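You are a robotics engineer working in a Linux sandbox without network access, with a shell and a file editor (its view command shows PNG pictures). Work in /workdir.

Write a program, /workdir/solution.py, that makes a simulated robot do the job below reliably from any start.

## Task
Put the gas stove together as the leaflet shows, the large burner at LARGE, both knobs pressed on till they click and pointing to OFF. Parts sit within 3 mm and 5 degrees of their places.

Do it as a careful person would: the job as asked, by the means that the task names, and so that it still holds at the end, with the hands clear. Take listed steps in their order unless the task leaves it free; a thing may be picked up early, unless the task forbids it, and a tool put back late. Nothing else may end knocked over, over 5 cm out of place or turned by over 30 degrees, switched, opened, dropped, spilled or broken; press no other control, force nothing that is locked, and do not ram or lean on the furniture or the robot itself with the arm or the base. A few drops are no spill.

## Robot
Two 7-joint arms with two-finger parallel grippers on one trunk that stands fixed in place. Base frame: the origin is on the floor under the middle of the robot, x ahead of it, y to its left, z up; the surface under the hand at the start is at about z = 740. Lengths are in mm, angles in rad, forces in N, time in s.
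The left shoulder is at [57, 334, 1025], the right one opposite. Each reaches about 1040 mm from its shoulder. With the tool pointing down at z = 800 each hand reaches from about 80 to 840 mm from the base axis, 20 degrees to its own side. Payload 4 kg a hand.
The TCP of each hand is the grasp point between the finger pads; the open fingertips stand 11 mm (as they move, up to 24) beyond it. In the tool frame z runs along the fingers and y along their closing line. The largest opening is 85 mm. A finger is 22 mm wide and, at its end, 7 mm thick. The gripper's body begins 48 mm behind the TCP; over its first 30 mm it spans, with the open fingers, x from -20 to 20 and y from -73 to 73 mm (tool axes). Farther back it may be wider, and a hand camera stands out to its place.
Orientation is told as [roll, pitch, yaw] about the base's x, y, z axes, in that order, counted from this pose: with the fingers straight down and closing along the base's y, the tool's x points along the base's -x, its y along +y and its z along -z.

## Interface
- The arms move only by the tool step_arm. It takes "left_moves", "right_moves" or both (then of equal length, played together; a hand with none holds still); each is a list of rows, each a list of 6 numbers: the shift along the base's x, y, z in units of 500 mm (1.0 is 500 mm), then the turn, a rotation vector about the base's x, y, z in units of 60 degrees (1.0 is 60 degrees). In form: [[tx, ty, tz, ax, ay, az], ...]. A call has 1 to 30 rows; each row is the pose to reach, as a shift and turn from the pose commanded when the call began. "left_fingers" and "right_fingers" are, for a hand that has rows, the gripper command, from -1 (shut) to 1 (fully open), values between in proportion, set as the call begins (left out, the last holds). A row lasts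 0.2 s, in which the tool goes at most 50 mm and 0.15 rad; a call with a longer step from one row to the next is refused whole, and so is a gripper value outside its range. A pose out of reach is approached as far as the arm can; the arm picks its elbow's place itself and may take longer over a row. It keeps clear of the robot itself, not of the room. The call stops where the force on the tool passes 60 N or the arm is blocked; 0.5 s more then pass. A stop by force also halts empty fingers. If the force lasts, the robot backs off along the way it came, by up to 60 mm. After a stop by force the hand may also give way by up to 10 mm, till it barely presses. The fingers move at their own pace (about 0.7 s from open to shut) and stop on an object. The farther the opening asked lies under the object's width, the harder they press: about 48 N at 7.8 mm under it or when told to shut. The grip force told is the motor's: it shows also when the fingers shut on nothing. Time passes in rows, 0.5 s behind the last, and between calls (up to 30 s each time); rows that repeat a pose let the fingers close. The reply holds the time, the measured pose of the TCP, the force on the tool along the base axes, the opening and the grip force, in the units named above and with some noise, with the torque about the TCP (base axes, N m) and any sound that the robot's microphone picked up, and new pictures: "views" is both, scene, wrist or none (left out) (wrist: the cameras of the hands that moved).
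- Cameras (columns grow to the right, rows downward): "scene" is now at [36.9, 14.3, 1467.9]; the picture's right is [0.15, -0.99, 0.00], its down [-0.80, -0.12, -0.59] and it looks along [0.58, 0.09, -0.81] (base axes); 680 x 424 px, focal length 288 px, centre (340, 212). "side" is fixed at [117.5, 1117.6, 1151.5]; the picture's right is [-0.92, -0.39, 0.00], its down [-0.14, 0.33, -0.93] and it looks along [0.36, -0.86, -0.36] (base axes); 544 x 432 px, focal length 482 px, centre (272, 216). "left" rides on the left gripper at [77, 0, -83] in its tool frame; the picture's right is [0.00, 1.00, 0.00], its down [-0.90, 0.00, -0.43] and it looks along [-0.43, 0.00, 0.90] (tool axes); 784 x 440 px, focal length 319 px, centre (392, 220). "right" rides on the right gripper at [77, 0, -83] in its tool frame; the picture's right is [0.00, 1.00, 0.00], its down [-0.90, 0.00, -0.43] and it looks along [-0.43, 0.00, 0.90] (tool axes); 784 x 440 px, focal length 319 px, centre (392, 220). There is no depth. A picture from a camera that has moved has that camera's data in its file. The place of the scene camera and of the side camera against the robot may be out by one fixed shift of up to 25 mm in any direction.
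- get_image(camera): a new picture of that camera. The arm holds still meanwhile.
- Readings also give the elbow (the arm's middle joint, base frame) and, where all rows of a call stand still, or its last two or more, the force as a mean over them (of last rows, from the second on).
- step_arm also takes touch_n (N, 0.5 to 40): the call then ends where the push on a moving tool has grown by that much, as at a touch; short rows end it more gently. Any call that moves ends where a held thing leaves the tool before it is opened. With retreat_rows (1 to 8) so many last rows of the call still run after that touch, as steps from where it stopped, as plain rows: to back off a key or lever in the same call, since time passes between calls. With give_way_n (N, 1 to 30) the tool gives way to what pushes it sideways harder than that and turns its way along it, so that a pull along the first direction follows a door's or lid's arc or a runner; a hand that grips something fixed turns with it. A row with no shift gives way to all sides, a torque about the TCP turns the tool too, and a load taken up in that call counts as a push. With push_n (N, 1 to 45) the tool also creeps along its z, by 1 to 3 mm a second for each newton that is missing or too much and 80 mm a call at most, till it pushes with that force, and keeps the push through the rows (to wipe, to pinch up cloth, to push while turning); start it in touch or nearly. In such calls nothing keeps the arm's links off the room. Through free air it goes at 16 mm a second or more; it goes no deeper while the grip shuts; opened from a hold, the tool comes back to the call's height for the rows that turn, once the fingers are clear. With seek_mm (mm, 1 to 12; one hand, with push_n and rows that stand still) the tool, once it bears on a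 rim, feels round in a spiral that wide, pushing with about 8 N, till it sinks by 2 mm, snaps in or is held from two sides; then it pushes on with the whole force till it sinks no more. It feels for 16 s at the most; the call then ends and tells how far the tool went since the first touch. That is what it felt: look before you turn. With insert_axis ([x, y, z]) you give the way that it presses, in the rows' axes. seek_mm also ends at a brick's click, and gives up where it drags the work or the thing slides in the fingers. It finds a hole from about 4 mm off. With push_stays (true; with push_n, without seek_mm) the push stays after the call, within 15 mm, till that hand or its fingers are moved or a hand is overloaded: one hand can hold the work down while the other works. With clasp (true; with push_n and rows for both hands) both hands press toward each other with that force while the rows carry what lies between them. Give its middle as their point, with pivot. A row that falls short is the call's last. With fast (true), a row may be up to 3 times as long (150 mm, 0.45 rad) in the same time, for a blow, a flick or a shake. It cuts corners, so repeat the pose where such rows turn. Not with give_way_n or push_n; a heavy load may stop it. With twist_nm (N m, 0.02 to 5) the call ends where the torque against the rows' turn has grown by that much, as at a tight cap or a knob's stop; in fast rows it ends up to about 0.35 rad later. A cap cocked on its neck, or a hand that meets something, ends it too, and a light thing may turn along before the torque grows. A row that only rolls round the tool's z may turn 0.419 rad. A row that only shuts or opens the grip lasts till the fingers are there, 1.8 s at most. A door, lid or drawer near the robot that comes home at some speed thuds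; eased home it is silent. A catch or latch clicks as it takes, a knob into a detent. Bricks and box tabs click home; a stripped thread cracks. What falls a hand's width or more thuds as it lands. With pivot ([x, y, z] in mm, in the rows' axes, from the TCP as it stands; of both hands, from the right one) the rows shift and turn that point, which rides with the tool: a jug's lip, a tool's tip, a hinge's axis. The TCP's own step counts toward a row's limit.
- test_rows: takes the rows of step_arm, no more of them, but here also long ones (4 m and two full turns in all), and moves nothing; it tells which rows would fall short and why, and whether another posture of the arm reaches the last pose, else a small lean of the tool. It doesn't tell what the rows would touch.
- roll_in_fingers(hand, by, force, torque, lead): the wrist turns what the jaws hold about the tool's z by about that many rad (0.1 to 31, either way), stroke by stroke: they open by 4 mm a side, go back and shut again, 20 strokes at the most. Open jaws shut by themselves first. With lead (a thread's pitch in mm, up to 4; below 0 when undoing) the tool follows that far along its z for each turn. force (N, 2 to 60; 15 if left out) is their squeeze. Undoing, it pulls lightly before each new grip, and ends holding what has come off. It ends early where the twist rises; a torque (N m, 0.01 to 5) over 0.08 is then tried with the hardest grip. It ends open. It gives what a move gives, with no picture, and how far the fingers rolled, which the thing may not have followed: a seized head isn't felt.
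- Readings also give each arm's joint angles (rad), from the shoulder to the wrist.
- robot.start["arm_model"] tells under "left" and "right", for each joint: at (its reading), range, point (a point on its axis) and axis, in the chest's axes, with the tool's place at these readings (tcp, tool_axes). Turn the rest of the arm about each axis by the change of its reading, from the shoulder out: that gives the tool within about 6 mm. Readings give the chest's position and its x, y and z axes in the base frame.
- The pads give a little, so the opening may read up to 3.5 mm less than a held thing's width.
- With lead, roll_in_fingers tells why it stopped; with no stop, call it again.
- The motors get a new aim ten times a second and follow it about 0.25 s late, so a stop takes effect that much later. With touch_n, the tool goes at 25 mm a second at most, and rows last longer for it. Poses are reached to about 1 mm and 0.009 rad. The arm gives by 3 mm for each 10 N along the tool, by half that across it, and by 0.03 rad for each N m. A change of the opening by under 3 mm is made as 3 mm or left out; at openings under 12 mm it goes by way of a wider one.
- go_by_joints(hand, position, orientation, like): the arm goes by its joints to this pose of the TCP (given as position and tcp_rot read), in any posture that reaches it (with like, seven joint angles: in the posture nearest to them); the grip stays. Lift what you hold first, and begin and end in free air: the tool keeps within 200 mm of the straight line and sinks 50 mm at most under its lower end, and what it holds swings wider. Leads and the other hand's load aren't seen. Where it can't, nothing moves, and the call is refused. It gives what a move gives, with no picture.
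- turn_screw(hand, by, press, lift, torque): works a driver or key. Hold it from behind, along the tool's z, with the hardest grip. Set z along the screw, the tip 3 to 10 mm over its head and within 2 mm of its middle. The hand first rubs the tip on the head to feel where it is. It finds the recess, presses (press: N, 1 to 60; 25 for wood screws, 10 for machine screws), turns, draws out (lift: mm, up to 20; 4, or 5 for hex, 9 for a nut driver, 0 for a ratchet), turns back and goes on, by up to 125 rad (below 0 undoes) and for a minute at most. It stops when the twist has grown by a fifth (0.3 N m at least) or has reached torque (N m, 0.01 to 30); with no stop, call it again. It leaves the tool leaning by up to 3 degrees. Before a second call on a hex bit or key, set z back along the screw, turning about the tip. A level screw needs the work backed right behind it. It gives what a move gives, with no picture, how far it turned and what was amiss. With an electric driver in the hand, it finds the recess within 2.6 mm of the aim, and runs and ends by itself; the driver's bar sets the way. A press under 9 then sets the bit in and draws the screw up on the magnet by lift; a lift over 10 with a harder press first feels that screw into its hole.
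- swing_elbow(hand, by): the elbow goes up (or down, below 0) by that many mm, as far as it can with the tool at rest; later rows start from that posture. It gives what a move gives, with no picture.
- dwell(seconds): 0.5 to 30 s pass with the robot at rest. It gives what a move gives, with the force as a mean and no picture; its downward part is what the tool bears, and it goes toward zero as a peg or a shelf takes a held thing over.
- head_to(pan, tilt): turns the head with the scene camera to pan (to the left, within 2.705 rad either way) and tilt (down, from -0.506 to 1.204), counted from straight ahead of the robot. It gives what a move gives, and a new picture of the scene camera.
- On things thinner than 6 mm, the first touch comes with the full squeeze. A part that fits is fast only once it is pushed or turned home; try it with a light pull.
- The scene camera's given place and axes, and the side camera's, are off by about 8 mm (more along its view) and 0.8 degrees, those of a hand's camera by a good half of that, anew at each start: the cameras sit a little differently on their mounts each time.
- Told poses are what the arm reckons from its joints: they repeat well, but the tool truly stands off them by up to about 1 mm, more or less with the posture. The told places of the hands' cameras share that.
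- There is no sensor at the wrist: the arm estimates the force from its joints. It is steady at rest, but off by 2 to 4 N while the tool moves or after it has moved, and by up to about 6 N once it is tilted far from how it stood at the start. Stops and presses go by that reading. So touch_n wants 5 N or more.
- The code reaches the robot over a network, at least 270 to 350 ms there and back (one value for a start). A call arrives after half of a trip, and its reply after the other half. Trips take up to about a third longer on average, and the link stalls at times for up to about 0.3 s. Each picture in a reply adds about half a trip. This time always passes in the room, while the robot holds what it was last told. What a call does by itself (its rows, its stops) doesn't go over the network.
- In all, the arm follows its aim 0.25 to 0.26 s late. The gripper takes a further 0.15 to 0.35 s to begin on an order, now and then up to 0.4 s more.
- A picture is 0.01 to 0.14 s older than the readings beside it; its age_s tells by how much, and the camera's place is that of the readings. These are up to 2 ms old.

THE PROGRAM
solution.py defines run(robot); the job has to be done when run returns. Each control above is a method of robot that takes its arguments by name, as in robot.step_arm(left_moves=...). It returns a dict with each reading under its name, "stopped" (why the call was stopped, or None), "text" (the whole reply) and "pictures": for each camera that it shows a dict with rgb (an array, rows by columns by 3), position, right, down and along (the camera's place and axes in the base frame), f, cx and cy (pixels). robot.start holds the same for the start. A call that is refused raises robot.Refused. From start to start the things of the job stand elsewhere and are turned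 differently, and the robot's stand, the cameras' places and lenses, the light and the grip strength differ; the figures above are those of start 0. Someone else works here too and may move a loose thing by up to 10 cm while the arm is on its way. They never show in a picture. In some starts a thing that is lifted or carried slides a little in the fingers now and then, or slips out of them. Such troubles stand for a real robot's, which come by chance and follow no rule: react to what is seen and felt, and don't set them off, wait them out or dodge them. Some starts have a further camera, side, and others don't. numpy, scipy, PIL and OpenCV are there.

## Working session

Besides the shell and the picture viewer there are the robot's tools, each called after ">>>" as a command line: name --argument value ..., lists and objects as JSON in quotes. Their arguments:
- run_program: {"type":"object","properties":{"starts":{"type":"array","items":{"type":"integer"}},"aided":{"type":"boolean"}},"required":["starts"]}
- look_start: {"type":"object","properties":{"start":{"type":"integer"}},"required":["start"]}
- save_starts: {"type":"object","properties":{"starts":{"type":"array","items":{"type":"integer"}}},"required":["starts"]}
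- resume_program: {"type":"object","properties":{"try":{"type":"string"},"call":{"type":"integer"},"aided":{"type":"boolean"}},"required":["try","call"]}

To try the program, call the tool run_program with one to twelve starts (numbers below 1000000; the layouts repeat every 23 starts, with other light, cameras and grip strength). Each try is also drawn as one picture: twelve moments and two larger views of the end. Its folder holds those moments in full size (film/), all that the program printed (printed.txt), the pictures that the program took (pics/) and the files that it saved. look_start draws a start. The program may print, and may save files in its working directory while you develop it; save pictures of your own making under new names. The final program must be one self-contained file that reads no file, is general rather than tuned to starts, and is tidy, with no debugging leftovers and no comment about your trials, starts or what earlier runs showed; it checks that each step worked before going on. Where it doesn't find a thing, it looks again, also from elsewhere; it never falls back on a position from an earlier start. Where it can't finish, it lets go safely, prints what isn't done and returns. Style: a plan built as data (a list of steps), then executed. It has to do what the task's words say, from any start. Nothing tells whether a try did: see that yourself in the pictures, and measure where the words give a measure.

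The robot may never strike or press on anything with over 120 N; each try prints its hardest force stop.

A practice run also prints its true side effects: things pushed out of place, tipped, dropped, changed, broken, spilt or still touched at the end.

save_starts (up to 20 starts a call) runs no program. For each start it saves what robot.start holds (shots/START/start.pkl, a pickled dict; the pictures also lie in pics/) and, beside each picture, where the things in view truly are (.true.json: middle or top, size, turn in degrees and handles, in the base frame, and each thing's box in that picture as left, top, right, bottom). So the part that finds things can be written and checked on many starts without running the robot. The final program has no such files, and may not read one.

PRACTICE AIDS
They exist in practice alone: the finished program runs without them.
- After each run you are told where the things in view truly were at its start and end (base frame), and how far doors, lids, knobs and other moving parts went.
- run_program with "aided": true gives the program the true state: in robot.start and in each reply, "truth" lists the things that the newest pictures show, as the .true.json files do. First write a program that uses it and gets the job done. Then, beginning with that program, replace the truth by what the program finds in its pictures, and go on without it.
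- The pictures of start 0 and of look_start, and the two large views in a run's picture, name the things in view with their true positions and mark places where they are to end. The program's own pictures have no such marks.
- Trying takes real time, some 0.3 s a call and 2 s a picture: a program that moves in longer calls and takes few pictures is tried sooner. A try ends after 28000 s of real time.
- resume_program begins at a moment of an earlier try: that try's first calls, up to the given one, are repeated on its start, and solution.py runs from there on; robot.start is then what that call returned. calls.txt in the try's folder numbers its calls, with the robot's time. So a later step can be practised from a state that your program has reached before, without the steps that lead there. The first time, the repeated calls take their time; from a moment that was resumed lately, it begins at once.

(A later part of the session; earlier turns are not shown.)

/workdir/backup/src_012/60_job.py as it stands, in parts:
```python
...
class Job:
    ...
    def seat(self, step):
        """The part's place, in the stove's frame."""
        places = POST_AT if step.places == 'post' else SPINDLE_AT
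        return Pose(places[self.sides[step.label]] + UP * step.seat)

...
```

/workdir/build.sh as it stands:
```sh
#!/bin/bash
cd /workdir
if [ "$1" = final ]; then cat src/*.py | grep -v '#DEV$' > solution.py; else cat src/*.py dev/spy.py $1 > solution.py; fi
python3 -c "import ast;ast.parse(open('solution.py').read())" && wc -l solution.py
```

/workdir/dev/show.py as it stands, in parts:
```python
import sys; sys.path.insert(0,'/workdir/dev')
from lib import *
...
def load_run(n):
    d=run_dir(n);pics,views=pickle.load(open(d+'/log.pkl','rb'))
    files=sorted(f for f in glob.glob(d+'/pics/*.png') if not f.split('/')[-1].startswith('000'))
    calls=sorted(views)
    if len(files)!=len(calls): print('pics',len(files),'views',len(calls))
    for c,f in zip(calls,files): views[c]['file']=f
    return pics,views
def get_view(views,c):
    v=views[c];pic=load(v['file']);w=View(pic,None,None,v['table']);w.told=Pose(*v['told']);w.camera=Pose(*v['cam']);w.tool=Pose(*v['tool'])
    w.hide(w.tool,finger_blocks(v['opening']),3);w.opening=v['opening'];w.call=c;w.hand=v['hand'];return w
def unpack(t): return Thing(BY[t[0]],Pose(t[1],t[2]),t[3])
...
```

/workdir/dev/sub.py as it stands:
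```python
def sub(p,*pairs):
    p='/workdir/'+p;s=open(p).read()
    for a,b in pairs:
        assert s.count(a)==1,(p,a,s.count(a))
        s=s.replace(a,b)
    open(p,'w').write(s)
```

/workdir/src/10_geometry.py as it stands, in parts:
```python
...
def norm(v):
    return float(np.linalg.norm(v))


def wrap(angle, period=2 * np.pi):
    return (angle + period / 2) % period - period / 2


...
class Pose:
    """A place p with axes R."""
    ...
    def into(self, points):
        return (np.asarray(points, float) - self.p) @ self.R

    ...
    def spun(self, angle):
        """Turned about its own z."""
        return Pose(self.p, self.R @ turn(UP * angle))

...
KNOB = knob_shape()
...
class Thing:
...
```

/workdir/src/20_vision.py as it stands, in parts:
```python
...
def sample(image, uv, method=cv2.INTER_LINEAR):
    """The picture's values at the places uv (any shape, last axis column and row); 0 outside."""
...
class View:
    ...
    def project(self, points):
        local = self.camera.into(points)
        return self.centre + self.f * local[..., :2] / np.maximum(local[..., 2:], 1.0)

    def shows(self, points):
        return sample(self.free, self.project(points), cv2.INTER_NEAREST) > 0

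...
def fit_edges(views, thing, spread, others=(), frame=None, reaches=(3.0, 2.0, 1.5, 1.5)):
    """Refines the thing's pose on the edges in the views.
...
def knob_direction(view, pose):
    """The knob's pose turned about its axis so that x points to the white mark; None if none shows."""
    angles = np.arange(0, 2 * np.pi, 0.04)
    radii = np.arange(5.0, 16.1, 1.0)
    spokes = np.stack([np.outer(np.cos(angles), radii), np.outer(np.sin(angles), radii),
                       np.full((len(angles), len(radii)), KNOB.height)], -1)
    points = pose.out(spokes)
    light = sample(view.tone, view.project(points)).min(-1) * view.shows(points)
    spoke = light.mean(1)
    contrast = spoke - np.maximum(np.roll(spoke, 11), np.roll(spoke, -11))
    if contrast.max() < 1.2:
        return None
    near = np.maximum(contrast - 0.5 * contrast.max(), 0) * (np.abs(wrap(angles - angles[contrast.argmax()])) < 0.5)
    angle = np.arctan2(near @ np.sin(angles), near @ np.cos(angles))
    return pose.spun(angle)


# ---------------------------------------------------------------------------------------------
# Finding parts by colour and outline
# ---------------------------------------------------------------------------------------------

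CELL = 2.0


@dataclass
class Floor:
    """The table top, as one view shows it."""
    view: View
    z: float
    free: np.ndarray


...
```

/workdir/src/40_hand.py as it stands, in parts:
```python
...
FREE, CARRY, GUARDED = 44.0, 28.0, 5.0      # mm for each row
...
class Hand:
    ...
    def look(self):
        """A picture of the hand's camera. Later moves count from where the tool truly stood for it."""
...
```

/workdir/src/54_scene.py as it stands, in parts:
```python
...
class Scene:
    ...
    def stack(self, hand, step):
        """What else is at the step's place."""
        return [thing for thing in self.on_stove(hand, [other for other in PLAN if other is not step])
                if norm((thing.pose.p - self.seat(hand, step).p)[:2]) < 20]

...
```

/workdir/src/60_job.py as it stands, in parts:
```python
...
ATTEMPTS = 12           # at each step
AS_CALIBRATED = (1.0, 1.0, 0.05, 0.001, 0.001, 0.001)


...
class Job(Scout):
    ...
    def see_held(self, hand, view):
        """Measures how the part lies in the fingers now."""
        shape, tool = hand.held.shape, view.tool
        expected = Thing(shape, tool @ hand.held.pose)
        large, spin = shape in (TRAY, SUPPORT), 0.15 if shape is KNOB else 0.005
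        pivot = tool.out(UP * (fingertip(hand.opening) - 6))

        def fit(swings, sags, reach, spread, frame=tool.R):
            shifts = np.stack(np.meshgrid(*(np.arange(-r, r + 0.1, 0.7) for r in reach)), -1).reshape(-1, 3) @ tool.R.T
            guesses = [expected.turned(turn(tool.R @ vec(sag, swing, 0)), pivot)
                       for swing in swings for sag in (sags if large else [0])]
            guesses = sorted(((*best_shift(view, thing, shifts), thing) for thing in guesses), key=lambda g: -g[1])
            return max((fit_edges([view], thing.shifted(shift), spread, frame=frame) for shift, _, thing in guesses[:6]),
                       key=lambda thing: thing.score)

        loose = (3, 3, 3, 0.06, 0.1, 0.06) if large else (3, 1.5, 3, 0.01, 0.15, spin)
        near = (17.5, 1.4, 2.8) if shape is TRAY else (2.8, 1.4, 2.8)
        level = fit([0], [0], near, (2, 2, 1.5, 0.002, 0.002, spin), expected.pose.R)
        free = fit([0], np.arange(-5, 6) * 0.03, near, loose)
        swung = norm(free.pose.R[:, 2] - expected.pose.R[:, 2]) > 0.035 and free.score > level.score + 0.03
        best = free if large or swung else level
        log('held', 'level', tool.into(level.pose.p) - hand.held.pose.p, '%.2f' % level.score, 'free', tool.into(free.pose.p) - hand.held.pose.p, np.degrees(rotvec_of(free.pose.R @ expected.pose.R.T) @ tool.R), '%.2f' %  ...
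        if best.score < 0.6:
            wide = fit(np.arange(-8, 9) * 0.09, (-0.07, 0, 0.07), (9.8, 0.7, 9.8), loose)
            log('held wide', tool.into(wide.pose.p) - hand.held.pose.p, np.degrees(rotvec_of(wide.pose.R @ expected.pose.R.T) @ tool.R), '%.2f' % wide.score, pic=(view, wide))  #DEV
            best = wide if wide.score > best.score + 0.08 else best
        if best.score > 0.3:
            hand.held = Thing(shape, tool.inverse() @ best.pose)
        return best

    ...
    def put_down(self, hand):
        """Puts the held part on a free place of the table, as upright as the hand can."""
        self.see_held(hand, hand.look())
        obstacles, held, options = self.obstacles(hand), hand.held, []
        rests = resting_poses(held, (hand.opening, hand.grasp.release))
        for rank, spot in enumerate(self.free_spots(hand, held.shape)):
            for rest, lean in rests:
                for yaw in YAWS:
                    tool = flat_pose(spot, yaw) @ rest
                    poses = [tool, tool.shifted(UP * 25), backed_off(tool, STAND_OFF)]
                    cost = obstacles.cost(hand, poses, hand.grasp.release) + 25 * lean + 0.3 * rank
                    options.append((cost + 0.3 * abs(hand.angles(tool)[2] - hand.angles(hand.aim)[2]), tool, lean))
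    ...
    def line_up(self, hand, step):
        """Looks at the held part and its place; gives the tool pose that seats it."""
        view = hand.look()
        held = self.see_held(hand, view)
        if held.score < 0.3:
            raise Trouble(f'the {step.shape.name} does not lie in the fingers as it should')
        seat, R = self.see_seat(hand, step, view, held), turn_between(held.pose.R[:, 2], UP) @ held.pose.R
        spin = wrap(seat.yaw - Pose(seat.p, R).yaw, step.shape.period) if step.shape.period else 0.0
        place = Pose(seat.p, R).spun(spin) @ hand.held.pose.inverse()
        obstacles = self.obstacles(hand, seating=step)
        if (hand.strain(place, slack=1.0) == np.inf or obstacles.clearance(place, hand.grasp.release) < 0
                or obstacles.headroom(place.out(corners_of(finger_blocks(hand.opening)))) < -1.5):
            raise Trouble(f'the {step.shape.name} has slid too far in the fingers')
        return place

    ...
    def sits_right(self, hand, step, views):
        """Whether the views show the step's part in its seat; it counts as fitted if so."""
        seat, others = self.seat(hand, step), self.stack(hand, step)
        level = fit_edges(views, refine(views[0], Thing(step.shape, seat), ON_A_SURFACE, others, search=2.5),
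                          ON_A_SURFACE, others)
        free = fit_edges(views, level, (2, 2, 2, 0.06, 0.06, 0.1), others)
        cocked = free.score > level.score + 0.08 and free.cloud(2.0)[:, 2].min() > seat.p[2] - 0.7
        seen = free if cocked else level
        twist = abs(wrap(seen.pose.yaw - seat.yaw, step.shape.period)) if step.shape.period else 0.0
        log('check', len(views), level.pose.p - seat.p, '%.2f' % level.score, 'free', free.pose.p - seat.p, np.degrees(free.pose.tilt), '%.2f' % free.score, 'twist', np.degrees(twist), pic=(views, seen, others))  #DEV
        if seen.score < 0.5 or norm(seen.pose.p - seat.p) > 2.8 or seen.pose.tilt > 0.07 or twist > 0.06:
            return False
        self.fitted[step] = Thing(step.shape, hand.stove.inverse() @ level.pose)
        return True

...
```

View /workdir/pics/m.png

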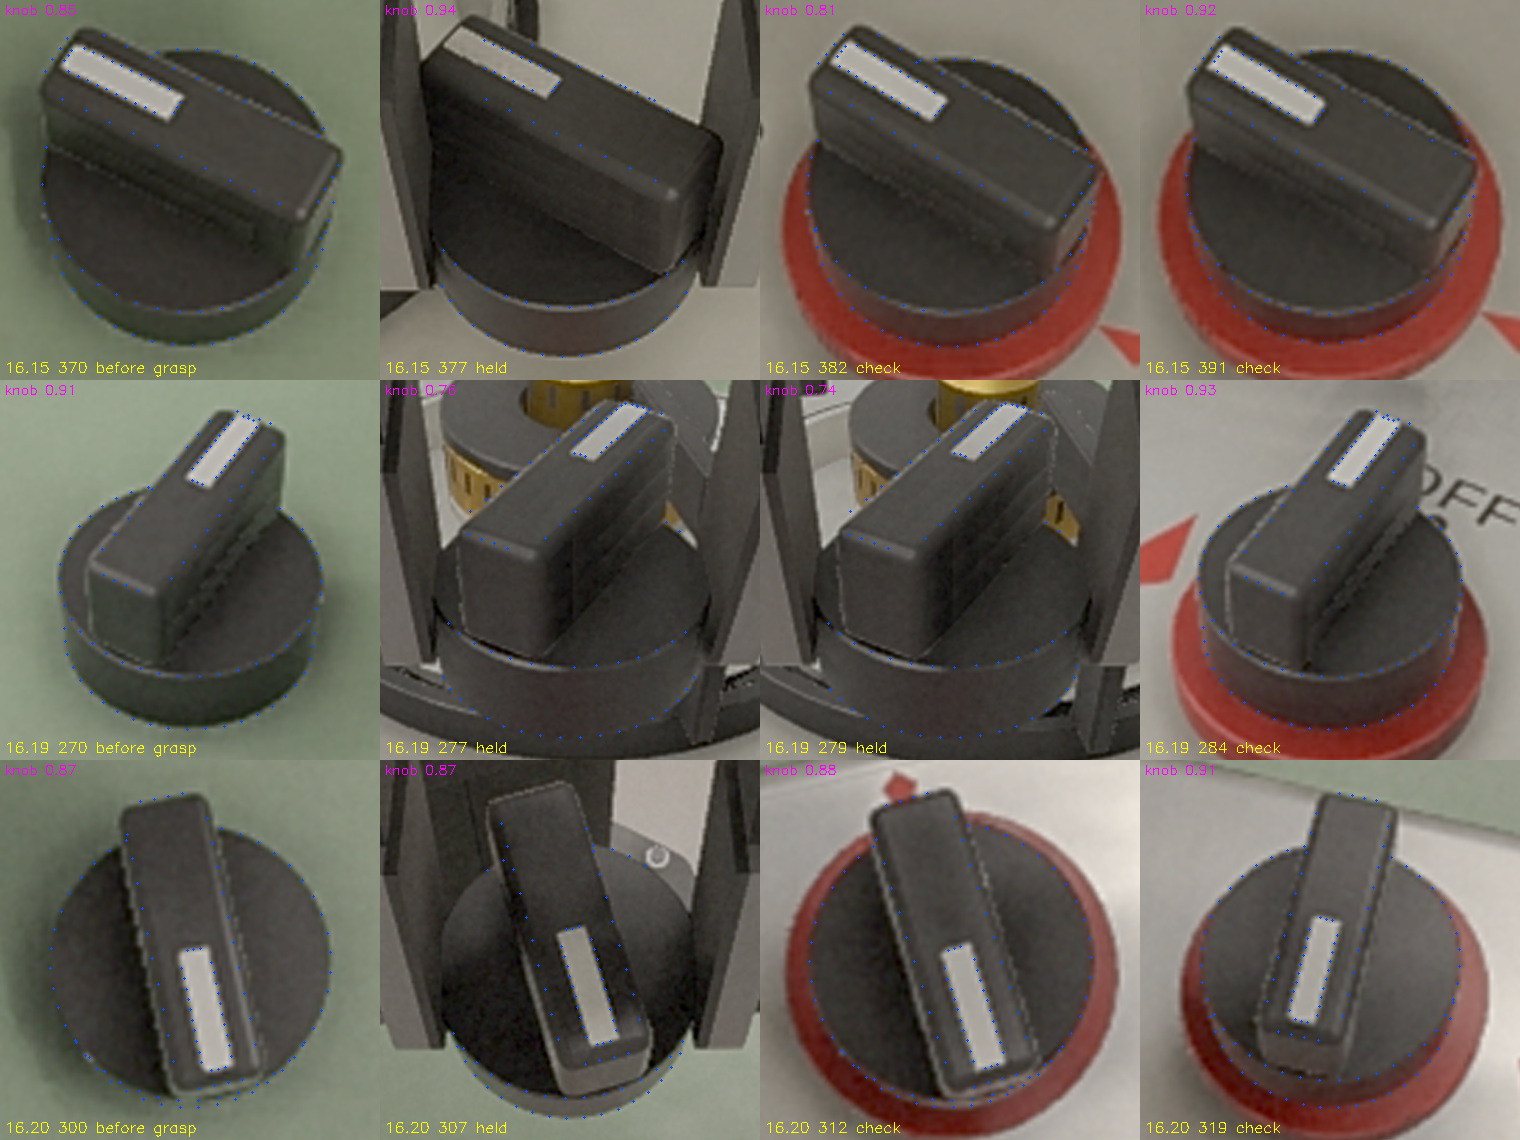

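```bash
cd /workdir; cat > /tmp/e.py <<'E'
import sys; sys.path.insert(0,'/workdir/dev')
from sub import sub
sub('src/20_vision.py',('''    angle = np.arctan2(near @ np.sin(angles), near @ np.cos(angles))
    return pose.spun(angle)
''','''    angle = np.arctan2(near @ np.sin(angles), near @ np.cos(angles))
    return pose.spun(angle)


def along_mark(views, thing):
    """A knob turned exactly as the middle line of its mark runs in the views; any other thing as it is."""
    lengths, sides = np.arange(4.0, 14.3, 0.25), np.arange(-3.9, 3.95, 0.1)
    points = thing.pose.out(np.stack(np.meshgrid(lengths, sides, [KNOB.height], indexing='ij'), -1)[:, :, 0])
    slopes = []
    for view in views if thing.shape is KNOB else []:
        light = sample(view.tone, view.project(points)).mean(-1)
        dark, white = np.percentile(light, (25, 85))
        ink = np.clip(2 * (light - dark) / (white - dark + 1e-6) - 0.5, 0, 1)
        clear = view.shows(points).all(1) & (np.abs(ink.sum(1) * 0.1 - 3.7) < 1.0) & (white - dark > 2)
        if clear.mean() > 0.75:
            slopes.append(np.polyfit(lengths[clear], ink[clear] @ sides / ink[clear].sum(1), 1)[0])
    return Thing(thing.shape, thing.pose.spun(np.mean(slopes)), thing.score) if slopes else thing
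'''))
E
python3 /tmp/e.py
cat > /tmp/v.py <<'E'
import sys; sys.path.insert(0,'/workdir/dev')
from show import *
for n in (10,12,13,14,15,16,17,18,19,20,21,22):
    pics,views=load_run('16.%d'%n)
    out={1:[],-1:[],0:[]}
    for p in pics:
        if p['thing'][0]=='knob' and p['tag'] in('held','check'):
            v=get_view(views,p['call']);t=unpack(p['thing']);st=Pose(*views[p['call']]['stove']);u=along_mark([v],t)
            if p['tag']=='check': out[int(np.sign(st.into(t.pose.p)[1]))].append('%.1f>%s'%(np.degrees(wrap(t.pose.yaw-st.yaw)),'%.1f'%np.degrees(wrap(u.pose.yaw-st.yaw)) if u is not t else '-'))
            else: out[0].append('%.1f'%np.degrees(wrap(u.pose.yaw-t.pose.yaw)) if u is not t else '-')
    print(n,'held corr',*out[0],'| L',*out[1],'| R',*out[-1])
E
python3 /tmp/v.py
```

```text
10 held corr 0.5 - | L 0.8>1.5 0.9>1.3 1.1>0.9 1.1>1.8 | R 0.9>-0.2 -0.8>-0.4 -0.1>-0.2 -0.1>-0.1
12 held corr -1.4 -1.1 | L -0.8>-0.4 -0.2>-1.2 -0.7>-0.8 -0.7>-0.7 | R -1.7>-1.3 -0.9>-1.6 -1.1>-1.1 -1.1>-0.7
13 held corr -1.3 -0.0 | L -0.2>-1.2 -2.8>-1.1 -1.4>-1.3 -1.4>-1.3 | R -0.3>-0.2 -0.3>-0.6 -1.3>-0.8 -1.3>-0.8
14 held corr 0.3 -0.4 | L 2.2>1.0 0.1>0.3 0.4>0.3 0.4>0.6 | R -0.9>0.2 0.5>0.3 -0.3>-0.2 -0.3>-0.4
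15 held corr - - | L 0.3>0.0 0.2>-0.1 -0.1>0.4 -0.1>0.3 | R -3.4>-2.6 -3.6>-2.5 -1.8>-2.5 -1.8>-2.3 -1.8>-3.0 -2.5>-3.0 -2.5>-2.9
16 held corr 1.2 - | L 0.0>1.3 0.1>1.2 0.5>1.7 0.5>1.8 | R -1.1>-0.2 -1.2>-0.4 -0.6>-0.2 -0.6>0.1
17 held corr 0.9 -0.7 | L 0.0>1.1 0.4>1.5 1.0>0.8 1.0>1.6 | R -0.8>-1.0 -0.6>-0.8 -1.1>-1.0 -1.1>-1.9
18 held corr 1.3 -0.5 | L -0.1>1.0 -0.0>1.2 0.5>1.1 0.5>1.1 | R -2.3>-0.6 -1.2>-0.9 -0.3>-0.7 -0.3>-0.9
19 held corr 2.1 2.3 - | L 3.0>1.9 2.3>2.2 2.1>2.3 2.1>1.8 | R -1.9>-0.1 2.4>0.1 -0.6>-0.3 -0.6>-0.6
20 held corr - 1.9 | L 2.6>0.9 1.1>1.3 1.3>2.1 1.3>1.1 | R 2.8>1.9 2.3>1.9 2.0>2.0 2.0>2.6
21 held corr - - - -0.3 -0.3 - | L -2.0>-0.4 1.3>-0.3 -0.7>-0.5 -0.7>-0.6 | R 0.8>-0.1 -0.3>0.1 -0.0>0.3 -0.0>0.4
22 held corr - -2.9 | L -0.4>0.1 0.3>0.2 -0.1>-0.1 -0.1>-0.1 | R -0.4>-0.5 -2.0>-1.3 -0.6>-0.7 -0.6>-0.5
```

```bash
cd /workdir; cat > /tmp/e.py <<'E'
import sys; sys.path.insert(0,'/workdir/dev')
from sub import sub
sub('src/20_vision.py',('''        clear = view.shows(points).all(1) & (np.abs(ink.sum(1) * 0.1 - 3.7) < 1.0) & (white - dark > 2)
''','''        clear = (np.abs(ink.sum(1) * 0.1 - 3.7) < 1.0) & (ink[:, [0, -1]].max(1) == 0) & (white - dark > 2)
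'''))
E
python3 /tmp/e.py; python3 /tmp/v.py | sed -E 's/[-0-9.]+>//g'
```

```text
10 held corr 0.5 -0.8 | L 1.5 1.3 0.9 1.8 | R -0.2 -0.4 -0.2 -0.1
12 held corr -1.4 -1.1 | L -0.4 -1.2 -0.8 -0.7 | R -1.3 -1.6 -1.1 -0.7
13 held corr -1.3 -0.0 | L -1.2 -1.1 -1.3 -1.3 | R -0.2 -0.6 -0.8 -0.8
14 held corr 0.8 -0.6 | L 1.0 0.3 0.3 0.6 | R 0.2 0.3 -0.2 -0.4
15 held corr 0.2 -2.6 | L 0.0 -0.1 0.4 0.3 | R -2.6 -2.5 -2.5 -2.3 -3.0 -3.0 -2.9
16 held corr 1.2 -0.6 | L 1.3 1.2 1.7 1.8 | R -0.2 -0.4 -0.2 0.1
17 held corr 0.9 -0.7 | L 1.1 1.5 0.8 1.6 | R -1.0 -0.8 -1.0 -1.9
18 held corr 1.3 -0.2 | L 1.0 1.2 1.1 1.1 | R -0.6 -0.9 -0.7 -0.9
19 held corr 2.1 2.3 -0.1 | L 1.9 2.2 2.3 1.8 | R -0.1 0.1 -0.3 -0.6
20 held corr 1.5 1.9 | L 0.9 1.3 2.1 1.1 | R 1.9 1.9 2.0 2.6
21 held corr - - - -0.3 -0.4 -0.1 | L -0.4 -0.3 -0.5 -0.6 | R -0.1 0.1 0.3 0.4
22 held corr -0.2 - | L 0.1 0.2 -0.1 -0.1 | R -0.5 -1.3 -0.7 -0.5
```

```bash
cd /workdir; cat > /tmp/e.py <<'E'
import sys; sys.path.insert(0,'/workdir/dev')
from sub import sub
sub('src/60_job.py',('''            best = wide if wide.score > best.score + 0.08 else best
''','''            best = wide if wide.score > best.score + 0.08 else best
        best = along_mark([view], best)
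'''),
('''        seen = free if cocked else level
''','''        seen = along_mark(views, free if cocked else level)
'''),
('''        if seen.score < 0.5 or norm(seen.pose.p - seat.p) > 2.8 or seen.pose.tilt > 0.07 or twist > 0.06:
''','''        if (seen.score < 0.5 or norm(seen.pose.p - seat.p) > 2.8 or seen.pose.tilt > 0.07
                or twist > (0.08 if step in self.pressed else 0.055)):
'''))
E
python3 /tmp/e.py; awk '/^\[303 /{p=1} /^\[400 /{p=0} p' runs/016_start21/log.txt | grep -v -E "travel|test_rows" | cut -c1-190; python3 dev/show.py 16.21 310 365 "before grasp,held,held wide"
```

```text
[303 682s]    > step_arm heard: thud | stopped in row 16 (left hand): the held thing left the tool; the commanded pose is now the measured one
[303 682s] TROUBLE the knob slipped out of the fingers
[305 686s] ===== the knob at LARGE
[317 721s] examine knob [455.87 350.1  739.74] [459.34 350.31 752.86] tilt 129.06 0.77
[318 721s] transfer left knob cost 51.2 [454.68 357.5  770.99] [0.21 0.2  2.63] -> None
[321 734s] before grasp [ 0.05 -0.53 -0.08] -0.01 0.88
[324 740s] grip 0.80 [ 0.06 -0.26 -0.4 ] [-0.5 -1.2 -2.3]
[326 742s] held level [-0.57  0.46 -0.37] 0.94 free [-0.59  0.55 -0.32] [ 0.02  0.67 -0.11] 0.95
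[327 742s] put down [468.26 495.59 770.65] [ 0.   -0.67  2.59] lean 3.14
[329 749s] down [ 0.74  0.61 -0.05] [-0.4 -1.2  6.1] 38.80
[331 754s] ===== the knob at LARGE
[332 754s] transfer left knob cost 33.4 [469.01 494.58 770.04] [ 0.   -0.8   2.59] -> None
[334 758s] before grasp [ 0.73  0.81 -0.14] 0.02 0.93
[337 765s] grip 0.80 [-0.06 -0.69  0.43] [-0.2 -1.  -1.5]
[339 767s] held level [-0.35  0.73  1.18] 0.79 free [-1.6   0.59  3.38] [ 0.01  1.58 -0.76] 0.96
[340 767s] put down [446.49 514.45 768.39] [-0.    1.05  2.36] lean 1.30
[342 776s] down [ 0.31 -0.05 -1.59] [ 0.1 -0.9  0. ] 38.80
[344 780s] ===== the knob at LARGE
[354 808s] examine knob [476.   488.16 739.74] [477.71 485.72 752.94] tilt 128.86 0.73
[355 808s] transfer left knob cost 13.3 [480.03 481.69 768.17] [-0.   -0.7   2.09] -> None
[358 821s] before grasp [-0.19  0.02 -0.2 ] -0.05 0.70
[361 828s] grip -1.20 [-0.41  0.44  0.28] [-1.  -1.4 -0.6]
[363 830s] held level [ 0.92 -0.17 -0.33] 0.42 free [ 1.17 -1.28 -0.16] [-0.06  1.29  2.71] 0.41
[363 830s] held wide [-2.51  0.12  0.93] [ -0.74 -35.28  -2.28] 0.58
[364 830s] put down [448.65 518.48 772.93] [-0.07  1.07  2.03] lean 1.10
[366 839s] down [ 0.45 -0.08 -2.73] [ 2.1 -0.3 -2.6] 36.80
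[368 843s] ===== the knob at LARGE
[378 870s] examine knob [448.   516.16 739.74] [448.5  517.12 753.7 ] tilt 0.58 0.82
[392 870s] transfer left knob cost 3.1 [446.   516.78 766.35] [0.   0.14 3.28] -> [ 0.    0.14 -0.26]
[394 889s] before grasp [ 0.56 -0.4   0.03] -2.00 0.82
[397 896s] grip -1.50 [-0.35 -0.56 -0.68] [ 0.9 -1.2 -1.6]
[401 907s] held level [-0.06  0.15  0.57] 0.80 free [-0.08  0.12  0.91] [ 0.38  1.01 -2.53] 0.82
[401 907s] guide spindle [0.21 0.12 0.  ] [ 0.21  0.12 -8.  ] 0.88
[403 909s] held level [-0.21 -0.09 -0.06] 0.78 free [-0.22 -0.14  0.2 ] [ 0.15  0.89 -0.07] 0.82
[403 909s] guide spindle [ 0.37  0.07 -0.  ] [ 0.37  0.07 -8.  ] 0.83
[405 915s] down [-0.27 -0.31  0.01] [-0.2  0.7  5.1] 36.50
[408 920s] check 1 [0.46 0.03 0.  ] 0.77 free [ 0.1  -0.26  0.39] 1.48 0.77 twist 2.01
[408 920s] ===== the knob at LARGE
[411 927s]    > step_arm stopped in row 13 (left hand): touch
[411 927s] pressed 25.00 [ 0.25 -0.69  0.8 ] [ 1.6  0.  -0.2] False
[413 932s]    > step_arm heard: snap | stopped in row 15 (left hand): touch
[413 932s] pressed 40.00 [ 0.05  0.51 -0.3 ] [ 0.   0.  -1.4] True
[417 937s] check 1 [ 0.45  0.02 -0.01] 0.70 free [ 0.78  0.21 -1.26] 1.48 0.75 twist 1.32
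[417 937s] ===== the knob at SMALL
[420 945s] transfer right knob cost 1.4 [ 737.84 -454.81  766.52] [ 0.    0.   -2.22] -> [0.   0.   0.79]
[422 950s] before grasp [ 0.66  0.2  -0.03] 1.07 0.95
[425 956s] grip -0.50 [ 0.6  -0.29 -0.39] [-0.2 -1.1  0.7]
[429 967s] held level [-1.13 -0.11  0.48] 0.91 free [-0.73  0.02  0.3 ] [-0.08  1.19  1.94] 0.91
[429 967s] guide spindle [ 0.08  0.16 -0.  ] [ 0.08  0.16 -8.  ] 0.79
[431 972s] down [0.49 0.65 0.3 ] [-0.6 -2.1  4.8] 37.50
[434 978s] check 1 [0.46 0.65 0.01] 0.88 free [0.21 0.18 0.92] 0.59 0.90 twist 0.81
[434 978s] ===== the knob at SMALL
[437 984s]    > step_arm stopped in row 13 (right hand): touch
[437 984s] pressed 25.00 [0.48 0.77 0.9 ] [ 1.  -1.7  0.6] False
[439 990s]    > step_arm heard: snap | stopped in row 16 (right hand): touch
[439 990s] pressed 40.00 [-0.42 -0.23 -0.2 ] [-0.2 -1.8  1.6] True
[443 995s] check 1 [ 0.11 -0.08  0.  ] 0.89 free [ 0.15 -0.2  -0.25] 0.86 0.89 twist 0.31
[443 995s] ===== the knob at SMALL
[448 1009s] follow left 0.05 [-0.02  0.21  0.  ]
[452 1018s] check 2 [ 1.   -0.81 -0.03] 0.89 free [ 1.08 -0.28 -2.39] 1.13 0.90 twist 0.00
[452 1018s] check 2 [ 0.17  0.22 -0.09] 0.81 free [ 0.29  0.01 -1.16] 0.24 0.81 twist 0.31
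[457 1033s] check 2 [-0.15  0.26 -0.02] 0.84 free [-0.05  0.04 -1.22] 0.37 0.85 twist 0.00
[457 1033s] check 2 [ 0.81  0.33 -0.05] 0.85 free [ 0.83  0.35 -0.5 ] 0.06 0.85 twist 0.13
[463 1049s] check 2 [ 0.26  0.07 -0.01] 0.85 free [ 0.22  0.01 -0.53] 0.58 0.85 twist 0.67
[468 1063s] check 2 [ 0.27  0.15 -0.01] 0.86 free [ 0.26 -0.04 -0.66] 0.54 0.85 twist 0.01
7
```

View /workdir/pics/m.png

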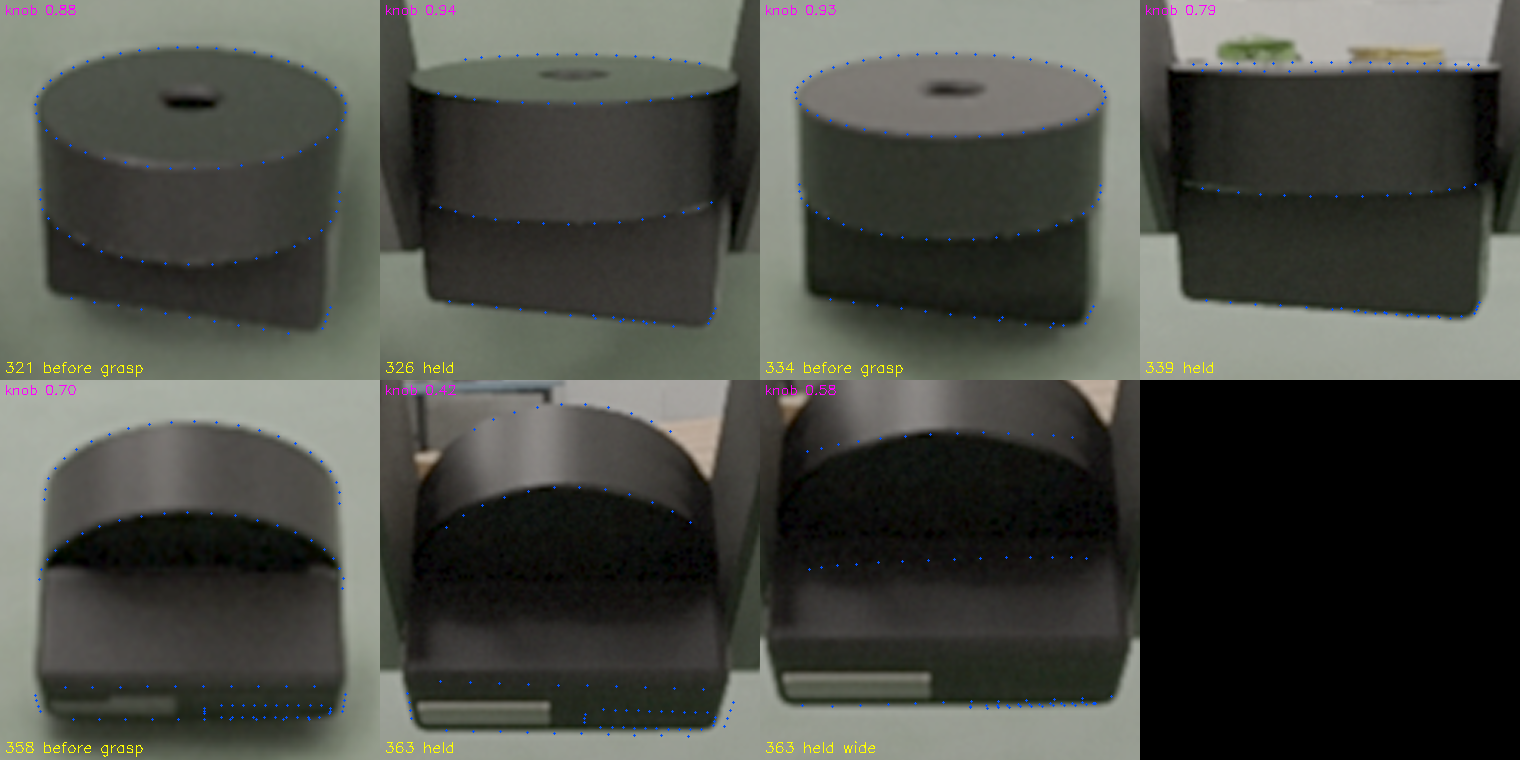

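```bash
cd /workdir; cat > /tmp/e.py <<'E'
import sys; sys.path.insert(0,'/workdir/dev')
from sub import sub
sub('src/60_job.py',('''            best = wide if wide.score > best.score + 0.08 else best
''','''            best = wide if wide.score > best.score + (0.08 if wide.score > 0.6 else 0.2) else best
'''),
('''        self.see_held(hand, hand.look())
''','''        view = hand.look()
        if hand.held.shape is KNOB:     # the mark of a toppled knob may not have shown till now
            hand.held = max(hand.held, Thing(KNOB, hand.held.pose.spun(np.pi)),
                            key=lambda held: fit_edges([view], Thing(KNOB, view.tool @ held.pose), LOOSELY).score)
        self.see_held(hand, view)
'''),
('''        free = fit_edges(views, level, (2, 2, 2, 0.06, 0.06, 0.1), others)
''','''        free = fit_edges(views, level, LOOSELY, others)
'''),
('''AS_CALIBRATED = (1.0, 1.0, 0.05, 0.001, 0.001, 0.001)
''','''AS_CALIBRATED = (1.0, 1.0, 0.05, 0.001, 0.001, 0.001)      # how far a fit may shift and turn a thing
LOOSELY = (2, 2, 2, 0.06, 0.06, 0.1)
'''))
E
python3 /tmp/e.py
cat >> dev/inject.py <<'E'


_WEAK_PRESS, _feel = False, Hand.feel


def _weak_feel(self, goal, force, step=GUARDED):
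    return _feel(self, goal, 6.0 if _WEAK_PRESS and force >= 25 and self.name == 'left' else force, step)


Hand.feel = _weak_feel
E
(cat dev/inject.py; echo "_DROP_CHANCE, _TUMBLE, _WEAK_PRESS = 0.5, 0.15, True") > /tmp/inj.py; ./build.sh /tmp/inj.py
```

```text
2414 solution.py
```

>>> run_program --starts '[8,11,13,17,19,21]' --aided true

```text
start 8: the program ran to its end; ended at 2560 s after 807 calls; force stops 0; side effects: none; picture: runs/017_start8/film.png
truly, at the start (base frame, mm): gas stove middle [475.0, -57.0, 785.0], turned -88.0 degrees; drip tray middle [441.0, 382.0, 747.0], turned -83.0 degrees; large burner cup middle [437.0, 542.0, 757.0], turned -31.0 degrees; large flame ring middle [605.0, -594.0, 747.0], turned 29.0 degrees; centre burner middle [720.0, 174.0, 757.0], turned 75.0 degrees; pan support middle [637.0, 355.0, 773.0], turned -97.0 degrees; large burner lid middle [676.0, 512.0, 745.0], turned -166.0 degrees; knob ring middle [802.0, 326.0, 744.0], turned 168.0 degrees; drip tray middle [371.0, -503.0, 747.0], turned -78.0 degrees; small burner cup middle [448.0, -654.0, 757.0], turned -67.0 degrees; small flame ring middle [538.0, 554.0, 747.0], turned -120.0 degrees; centre burner middle [706.0, -321.0, 757.0], turned 82.0 degrees; pan support middle [567.0, -428.0, 773.0], turned -93.0 degrees; small burner lid middle [841.0, -586.0, 745.0], turned 42.0 degrees; knob ring middle [749.0, -394.0, 744.0], turned 79.0 degrees; stove knob middle [815.0, 434.0, 754.0], turned 102.0 degrees
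truly, at the end (base frame, mm): gas stove middle [475.0, -57.0, 785.0], turned -88.0 degrees; drip tray middle [488.0, 79.0, 817.0], turned -79.0 degrees; large burner cup middle [488.0, 78.0, 830.0], turned -25.0 degrees; large flame ring middle [489.0, 78.0, 839.0], turned 29.0 degrees; centre burner middle [488.0, 78.0, 849.0], turned 101.0 degrees; pan support middle [527.0, -90.0, 863.0], turned -164.0 degrees; large burner lid middle [489.0, 78.0, 846.0], turned -165.0 degrees; knob ring middle [802.0, 326.0, 744.0], turned 168.0 degrees; drip tray middle [498.0, -191.0, 817.0], turned -91.0 degrees; small burner cup middle [497.0, -191.0, 830.0], turned 172.0 degrees; small flame ring middle [496.0, -191.0, 839.0], turned -118.0 degrees; centre burner middle [497.0, -191.0, 849.0], turned 82.0 degrees; pan support middle [489.0, 79.0, 843.0], turned -88.0 degrees; small burner lid middle [496.0, -192.0, 846.0], turned 49.0 degrees; knob ring middle [749.0, -394.0, 744.0], turned 79.0 degrees; stove knob middle [815.0, 434.0, 754.0], turned 102.0 degrees
At the drip tray at LARGE: the drip tray slipped out of the fingers.
At the drip tray at SMALL: the drip tray slipped out of the fingers.
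At the small burner cup at SMALL: the small burner cup slipped out of the fingers.
Moving the pan support to get at the small burner cup.
At the small burner cup at SMALL: the small burner cup is not where it was seen.
At the centre burner at LARGE: the centre burner slipped out of the fingers.
At the large flame ring at LARGE: the large flame ring slipped out of the fingers.
At the large burner lid at LARGE: the large burner lid slipped out of the fingers.
At the small burner lid at SMALL: the small burner lid slipped out of the fingers.
At the small burner lid at SMALL: the small burner lid slipped out of the fingers.
At the pan support at SMALL: the pan support slipped out of the fingers.
Stopped: no pan support was found.
Not done: the pan support at SMALL, the knob ring at LARGE, the knob ring at SMALL, the knob at LARGE, the knob at SMALL.

start 11: the program ran to its end; ended at 3510 s after 881 calls; force stops 0; side effects: none; picture: runs/017_start11/film.png
truly, at the start (base frame, mm): gas stove middle [467.0, 18.0, 785.0], turned -90.0 degrees; drip tray middle [315.0, 413.0, 747.0], turned -92.0 degrees; large burner cup middle [419.0, 605.0, 757.0], turned 32.0 degrees; large flame ring middle [247.0, -539.0, 747.0], turned -102.0 degrees; centre burner middle [859.0, 304.0, 757.0], turned 56.0 degrees; pan support middle [533.0, 408.0, 773.0], turned -95.0 degrees; large burner lid middle [648.0, 571.0, 745.0], turned 104.0 degrees; knob ring middle [700.0, 303.0, 744.0], turned 59.0 degrees; drip tray middle [344.0, -375.0, 747.0], turned -90.0 degrees; small burner cup middle [367.0, -547.0, 757.0], turned 147.0 degrees; small flame ring middle [799.0, 445.0, 747.0], turned 66.0 degrees; centre burner middle [735.0, -335.0, 757.0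], turned -14.0 degrees; pan support middle [558.0, -395.0, 773.0], turned -71.0 degrees; small burner lid middle [463.0, -623.0, 745.0], turned -131.0 degrees; knob ring middle [586.0, -570.0, 744.0], turned 159.0 degrees; stove knob middle [728.0, 374.0, 754.0], turned -89.0 degrees
truly, at the end (base frame, mm): gas stove middle [467.0, 18.0, 785.0], turned -90.0 degrees; drip tray middle [484.0, 153.0, 817.0], turned -26.0 degrees; large burner cup middle [484.0, 153.0, 830.0], turned 33.0 degrees; large flame ring middle [484.0, 154.0, 839.0], turned -102.0 degrees; centre burner middle [484.0, 153.0, 849.0], turned 118.0 degrees; pan support middle [512.0, 335.0, 812.0], turned -98.0 degrees; large burner lid middle [484.0, 154.0, 846.0], turned 104.0 degrees; knob ring middle [700.0, 303.0, 744.0], turned 59.0 degrees; drip tray middle [484.0, -117.0, 817.0], turned -89.0 degrees; small burner cup middle [486.0, -117.0, 830.0], turned 147.0 degrees; small flame ring middle [485.0, -118.0, 839.0], turned 66.0 degrees; centre burner middle [486.0, -117.0, 849.0], turned -27.0 degrees; pan support middle [485.0, 154.0, 843.0], turned -90.0 degrees; small burner lid middle [486.0, -118.0, 846.0], turned 8.0 degrees; knob ring middle [586.0, -570.0, 744.0], turned 159.0 degrees; stove knob middle [728.0, 374.0, 754.0], turned -89.0 degrees
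At the drip tray at LARGE: the drip tray slipped out of the fingers.
At the large burner cup at LARGE: the large burner cup is not where it was seen.
At the centre burner at LARGE: the centre burner slipped out of the fingers.
At the centre burner at SMALL: the centre burner slipped out of the fingers.
At the small burner lid at SMALL: the small burner lid slipped out of the fingers.
At the pan support at LARGE: the pan support slipped out of the fingers.
Stopped: no pan support was found.
Not done: the pan support at SMALL, the knob ring at LARGE, the knob ring at SMALL, the knob at LARGE, the knob at SMALL.

start 13: the program ran to its end; ended at 1348 s after 530 calls; force stops 0; side effects: none; picture: runs/017_start13/film.png
truly, at the start (base frame, mm): gas stove middle [462.0, 50.0, 785.0], turned -90.0 degrees; drip tray middle [325.0, 406.0, 747.0], turned 87.0 degrees; large burner cup middle [345.0, 647.0, 757.0], turned 35.0 degrees; large flame ring middle [598.0, -540.0, 747.0], turned 67.0 degrees; centre burner middle [691.0, 336.0, 757.0], turned 175.0 degrees; pan support middle [524.0, 421.0, 773.0], turned -86.0 degrees; large burner lid middle [613.0, 604.0, 745.0], turned -107.0 degrees; knob ring middle [488.0, 580.0, 744.0], turned 105.0 degrees; drip tray middle [324.0, -313.0, 747.0], turned -91.0 degrees; small burner cup middle [281.0, -496.0, 757.0], turned 44.0 degrees; small flame ring middle [499.0, 669.0, 747.0], turned 177.0 degrees; centre burner middle [551.0, -260.0, 757.0], turned 115.0 degrees; pan support middle [530.0, -381.0, 773.0], turned 90.0 degrees; small burner lid middle [394.0, -444.0, 745.0], turned 109.0 degrees; knob ring middle [734.0, -238.0, 744.0], turned 111.0 degrees; stove knob middle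 [696.0, 461.0, 754.0], turned 115.0 degrees
truly, at the end (base frame, mm): gas stove middle [462.0, 50.0, 785.0], turned -90.0 degrees; drip tray middle [480.0, 185.0, 817.0], turned 66.0 degrees; large burner cup middle [480.0, 185.0, 830.0], turned 32.0 degrees; large flame ring middle [480.0, 185.0, 839.0], turned 66.0 degrees; centre burner middle [480.0, 186.0, 849.0], turned 180.0 degrees; pan support middle [430.0, 440.0, 773.0], turned -90.0 degrees; large burner lid middle [532.0, 328.0, 745.0], turned 70.0 degrees; knob ring middle [488.0, 580.0, 744.0], turned 105.0 degrees; drip tray middle [480.0, -85.0, 817.0], turned -133.0 degrees; small burner cup middle [481.0, -85.0, 830.0], turned 40.0 degrees; small flame ring middle [481.0, -84.0, 839.0], turned 177.0 degrees; centre burner middle [481.0, -84.0, 849.0], turned 4.0 degrees; pan support middle [530.0, -381.0, 773.0], turned 90.0 degrees; small burner lid middle [394.0, -444.0, 745.0], turned 109.0 degrees; knob ring middle [734.0, -238.0, 744.0], turned 111.0 degrees; stove knob middle [696.0, 461.0, 754.0], turned 115.0 degrees
At the drip tray at LARGE: the drip tray slipped out of the fingers.
At the large burner cup at LARGE: the large burner cup slipped out of the fingers.
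At the small burner cup at SMALL: the small burner cup slipped out of the fingers.
At the centre burner at LARGE: the centre burner slipped out of the fingers.
At the centre burner at SMALL: the centre burner slipped out of the fingers.
At the large burner lid at LARGE: the large burner lid slipped out of the fingers.
Moving the pan support to get at the large burner lid.
At the large burner lid at LARGE: the large burner lid is not where it was seen.
Stopped: no large burner lid was found.
Not done: the large burner lid at LARGE, the small burner lid at SMALL, the pan support at LARGE, the pan support at SMALL, the knob ring at LARGE, the knob ring at SMALL, the knob at LARGE, the knob at SMALL.

start 17: the program ran to its end; ended at 1123 s after 456 calls; force stops 0; side effects: none; picture: runs/017_start17/film.png
truly, at the start (base frame, mm): gas stove middle [462.0, 0.0, 785.0], turned -90.0 degrees; drip tray middle [322.0, 378.0, 747.0], turned -106.0 degrees; large burner cup middle [296.0, 584.0, 757.0], turned -119.0 degrees; large flame ring middle [446.0, -569.0, 747.0], turned -32.0 degrees; centre burner middle [745.0, 284.0, 757.0], turned -16.0 degrees; pan support middle [533.0, 364.0, 773.0], turned -94.0 degrees; large burner lid middle [692.0, 600.0, 745.0], turned 7.0 degrees; knob ring middle [845.0, 306.0, 744.0], turned 70.0 degrees; drip tray middle [318.0, -364.0, 747.0], turned -174.0 degrees; small burner cup middle [630.0, -606.0, 757.0], turned 45.0 degrees; small flame ring middle [478.0, 542.0, 747.0], turned 38.0 degrees; centre burner middle [723.0, -429.0, 757.0], turned 167.0 degrees; pan support middle [529.0, -379.0, 773.0], turned -73.0 degrees; small burner lid middle [329.0, -628.0, 745.0], turned 135.0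 degrees; knob ring middle [787.0, -380.0, 744.0], turned -160.0 degrees; stove knob middle [579.0, 521.0, 754.0], turned -122.0 degrees
truly, at the end (base frame, mm): 
At the drip tray at SMALL: the drip tray slipped out of the fingers.
At the large burner cup at LARGE: the large burner cup slipped out of the fingers.
At the centre burner at LARGE: the centre burner slipped out of the fingers.
At the large burner lid at LARGE: the large burner lid slipped out of the fingers.
At the large burner lid at LARGE: the large burner lid slipped out of the fingers.
At the large burner lid at LARGE: something now lies close by the large burner lid.
At the large burner lid at LARGE: the fingers did not get hold of the large burner lid.
At the large burner lid at LARGE: the fingers did not get hold of the large burner lid.
At the large burner lid at LARGE: the fingers did not get hold of the large burner lid.
At the large burner lid at LARGE: the fingers did not get hold of the large burner lid.
At the large burner lid at LARGE: the fingers did not get hold of the large burner lid.
At the large burner lid at LARGE: something now lies close by the large burner lid.
At the large burner lid at LARGE: the large burner lid is not where it was seen.
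At the large burner lid at LARGE: the fingers did not get hold of the large burner lid.
Stopped: too many attempts: the large burner lid at LARGE.
Not done: the large burner lid at LARGE, the small burner lid at SMALL, the pan support at LARGE, the pan support at SMALL, the knob ring at LARGE, the knob ring at SMALL, the knob at LARGE, the knob at SMALL.

start 19: the program ran to its end; ended at 1378 s after 496 calls; force stops 0; side effects: none; picture: runs/017_start19/film.png
truly, at the start (base frame, mm): gas stove middle [469.0, 55.0, 785.0], turned -91.0 degrees; drip tray middle [374.0, 419.0, 747.0], turned -99.0 degrees; large burner cup middle [416.0, 601.0, 757.0], turned 93.0 degrees; large flame ring middle [483.0, -503.0, 747.0], turned 110.0 degrees; centre burner middle [700.0, 392.0, 757.0], turned -146.0 degrees; pan support middle [577.0, 427.0, 773.0], turned -95.0 degrees; large burner lid middle [778.0, 328.0, 745.0], turned 79.0 degrees; knob ring middle [505.0, 647.0, 744.0], turned -120.0 degrees; drip tray middle [385.0, -320.0, 747.0], turned -98.0 degrees; small burner cup middle [576.0, -478.0, 757.0], turned 102.0 degrees; small flame ring middle [674.0, 590.0, 747.0], turned 104.0 degrees; centre burner middle [750.0, -252.0, 757.0], turned -25.0 degrees; pan support middle [606.0, -330.0, 773.0], turned -93.0 degrees; small burner lid middle [372.0, -518.0, 745.0], turned 29.0 degrees; knob ring middle [658.0, -587.0, 744.0], turned -139.0 degrees; stove knob middle [815.0, 537.0, 754.0], turned -76.0 degrees
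truly, at the end (base frame, mm): gas stove middle [469.0, 55.0, 785.0], turned -91.0 degrees; drip tray middle [488.0, 190.0, 817.0], turned -102.0 degrees; large burner cup middle [487.0, 191.0, 830.0], turned 90.0 degrees; large flame ring middle [483.0, -503.0, 747.0], turned 110.0 degrees; centre burner middle [700.0, 392.0, 757.0], turned -146.0 degrees; pan support middle [577.0, 427.0, 773.0], turned -95.0 degrees; large burner lid middle [778.0, 328.0, 745.0], turned 79.0 degrees; knob ring middle [505.0, 647.0, 744.0], turned -120.0 degrees; drip tray middle [485.0, -80.0, 817.0], turned -100.0 degrees; small burner cup middle [660.0, -513.0, 767.0], turned -90.0 degrees; small flame ring middle [674.0, 590.0, 747.0], turned 104.0 degrees; centre burner middle [750.0, -252.0, 757.0], turned -25.0 degrees; pan support middle [606.0, -329.0, 773.0], turned -93.0 degrees; small burner lid middle [372.0, -518.0, 745.0], turned 29.0 degrees; knob ring middle [658.0, -587.0, 744.0], turned -139.0 degrees; stove knob middle [815.0, 537.0, 754.0], turned -76.0 degrees
At the large burner cup at LARGE: the large burner cup slipped out of the fingers.
At the small burner cup at SMALL: the small burner cup slipped out of the fingers.
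Stopped: no small burner cup was found.
Not done: the small burner cup at SMALL, the centre burner at LARGE, the centre burner at SMALL, the large flame ring at LARGE, the small flame ring at SMALL, the large burner lid at LARGE, the small burner lid at SMALL, the pan support at LARGE, the pan support at SMALL, the knob ring at LARGE, the knob ring at SMALL, the knob at LARGE, the knob at SMALL.

start 21: the program ran to its end; ended at 1372 s after 569 calls; force stops 0; side effects: none; picture: runs/017_start21/film.png
truly, at the start (base frame, mm): gas stove middle [462.0, 50.0, 785.0], turned -90.0 degrees; drip tray middle [346.0, 423.0, 747.0], turned -94.0 degrees; large burner cup middle [330.0, 655.0, 757.0], turned -75.0 degrees; large flame ring middle [583.0, -456.0, 747.0], turned 53.0 degrees; centre burner middle [727.0, 333.0, 757.0], turned 166.0 degrees; pan support middle [539.0, 441.0, 773.0], turned -92.0 degrees; large burner lid middle [760.0, 511.0, 745.0], turned -179.0 degrees; knob ring middle [746.0, 399.0, 744.0], turned 135.0 degrees; drip tray middle [325.0, -315.0, 747.0], turned -96.0 degrees; small burner cup middle [367.0, -566.0, 757.0], turned -132.0 degrees; small flame ring middle [475.0, 634.0, 747.0], turned -71.0 degrees; centre burner middle [666.0, -185.0, 757.0], turned -40.0 degrees; pan support middle [607.0, -308.0, 773.0], turned 89.0 degrees; small burner lid middle [464.0, -517.0, 745.0], turned -46.0 degrees; knob ring middle [831.0, -323.0, 744.0], turned -67.0 degrees; stove knob middle [668.0, 556.0, 754.0], turned -6.0 degrees
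truly, at the end (base frame, mm): gas stove middle [462.0, 50.0, 785.0], turned -90.0 degrees; drip tray middle [480.0, 186.0, 817.0], turned -91.0 degrees; large burner cup middle [479.0, 185.0, 830.0], turned -69.0 degrees; large flame ring middle [480.0, 185.0, 839.0], turned 53.0 degrees; centre burner middle [480.0, 185.0, 849.0], turned 167.0 degrees; pan support middle [481.0, 185.0, 843.0], turned -90.0 degrees; large burner lid middle [480.0, 185.0, 846.0], turned -179.0 degrees; knob ring middle [338.0, 110.0, 814.0], turned 139.0 degrees; drip tray middle [481.0, -85.0, 817.0], turned -93.0 degrees; small burner cup middle [479.0, -85.0, 830.0], turned -132.0 degrees; small flame ring middle [480.0, -86.0, 839.0], turned -69.0 degrees; centre burner middle [479.0, -85.0, 849.0], turned -40.0 degrees; pan support middle [480.0, -84.0, 843.0], turned 90.0 degrees; small burner lid middle [480.0, -86.0, 846.0], turned -46.0 degrees; knob ring middle [336.0, -10.0, 814.0], turned 155.0 degrees; stove knob middle [337.0, 110.0, 832.0], turned -90.0 degrees
At the drip tray at SMALL: the drip tray slipped out of the fingers.
At the large burner cup at LARGE: the large burner cup slipped out of the fingers.
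At the large burner cup at LARGE: the large burner cup slipped out of the fingers.
At the small flame ring at SMALL: the small flame ring slipped out of the fingers.
At the large burner lid at LARGE: the large burner lid slipped out of the fingers.
At the pan support at LARGE: the fingers did not get hold of the pan support.
At the pan support at LARGE: the pan support slipped out of the fingers.
At the knob ring at LARGE: the knob ring slipped out of the fingers.
At the knob ring at SMALL: the knob ring slipped out of the fingers.
The stove is put together.
```

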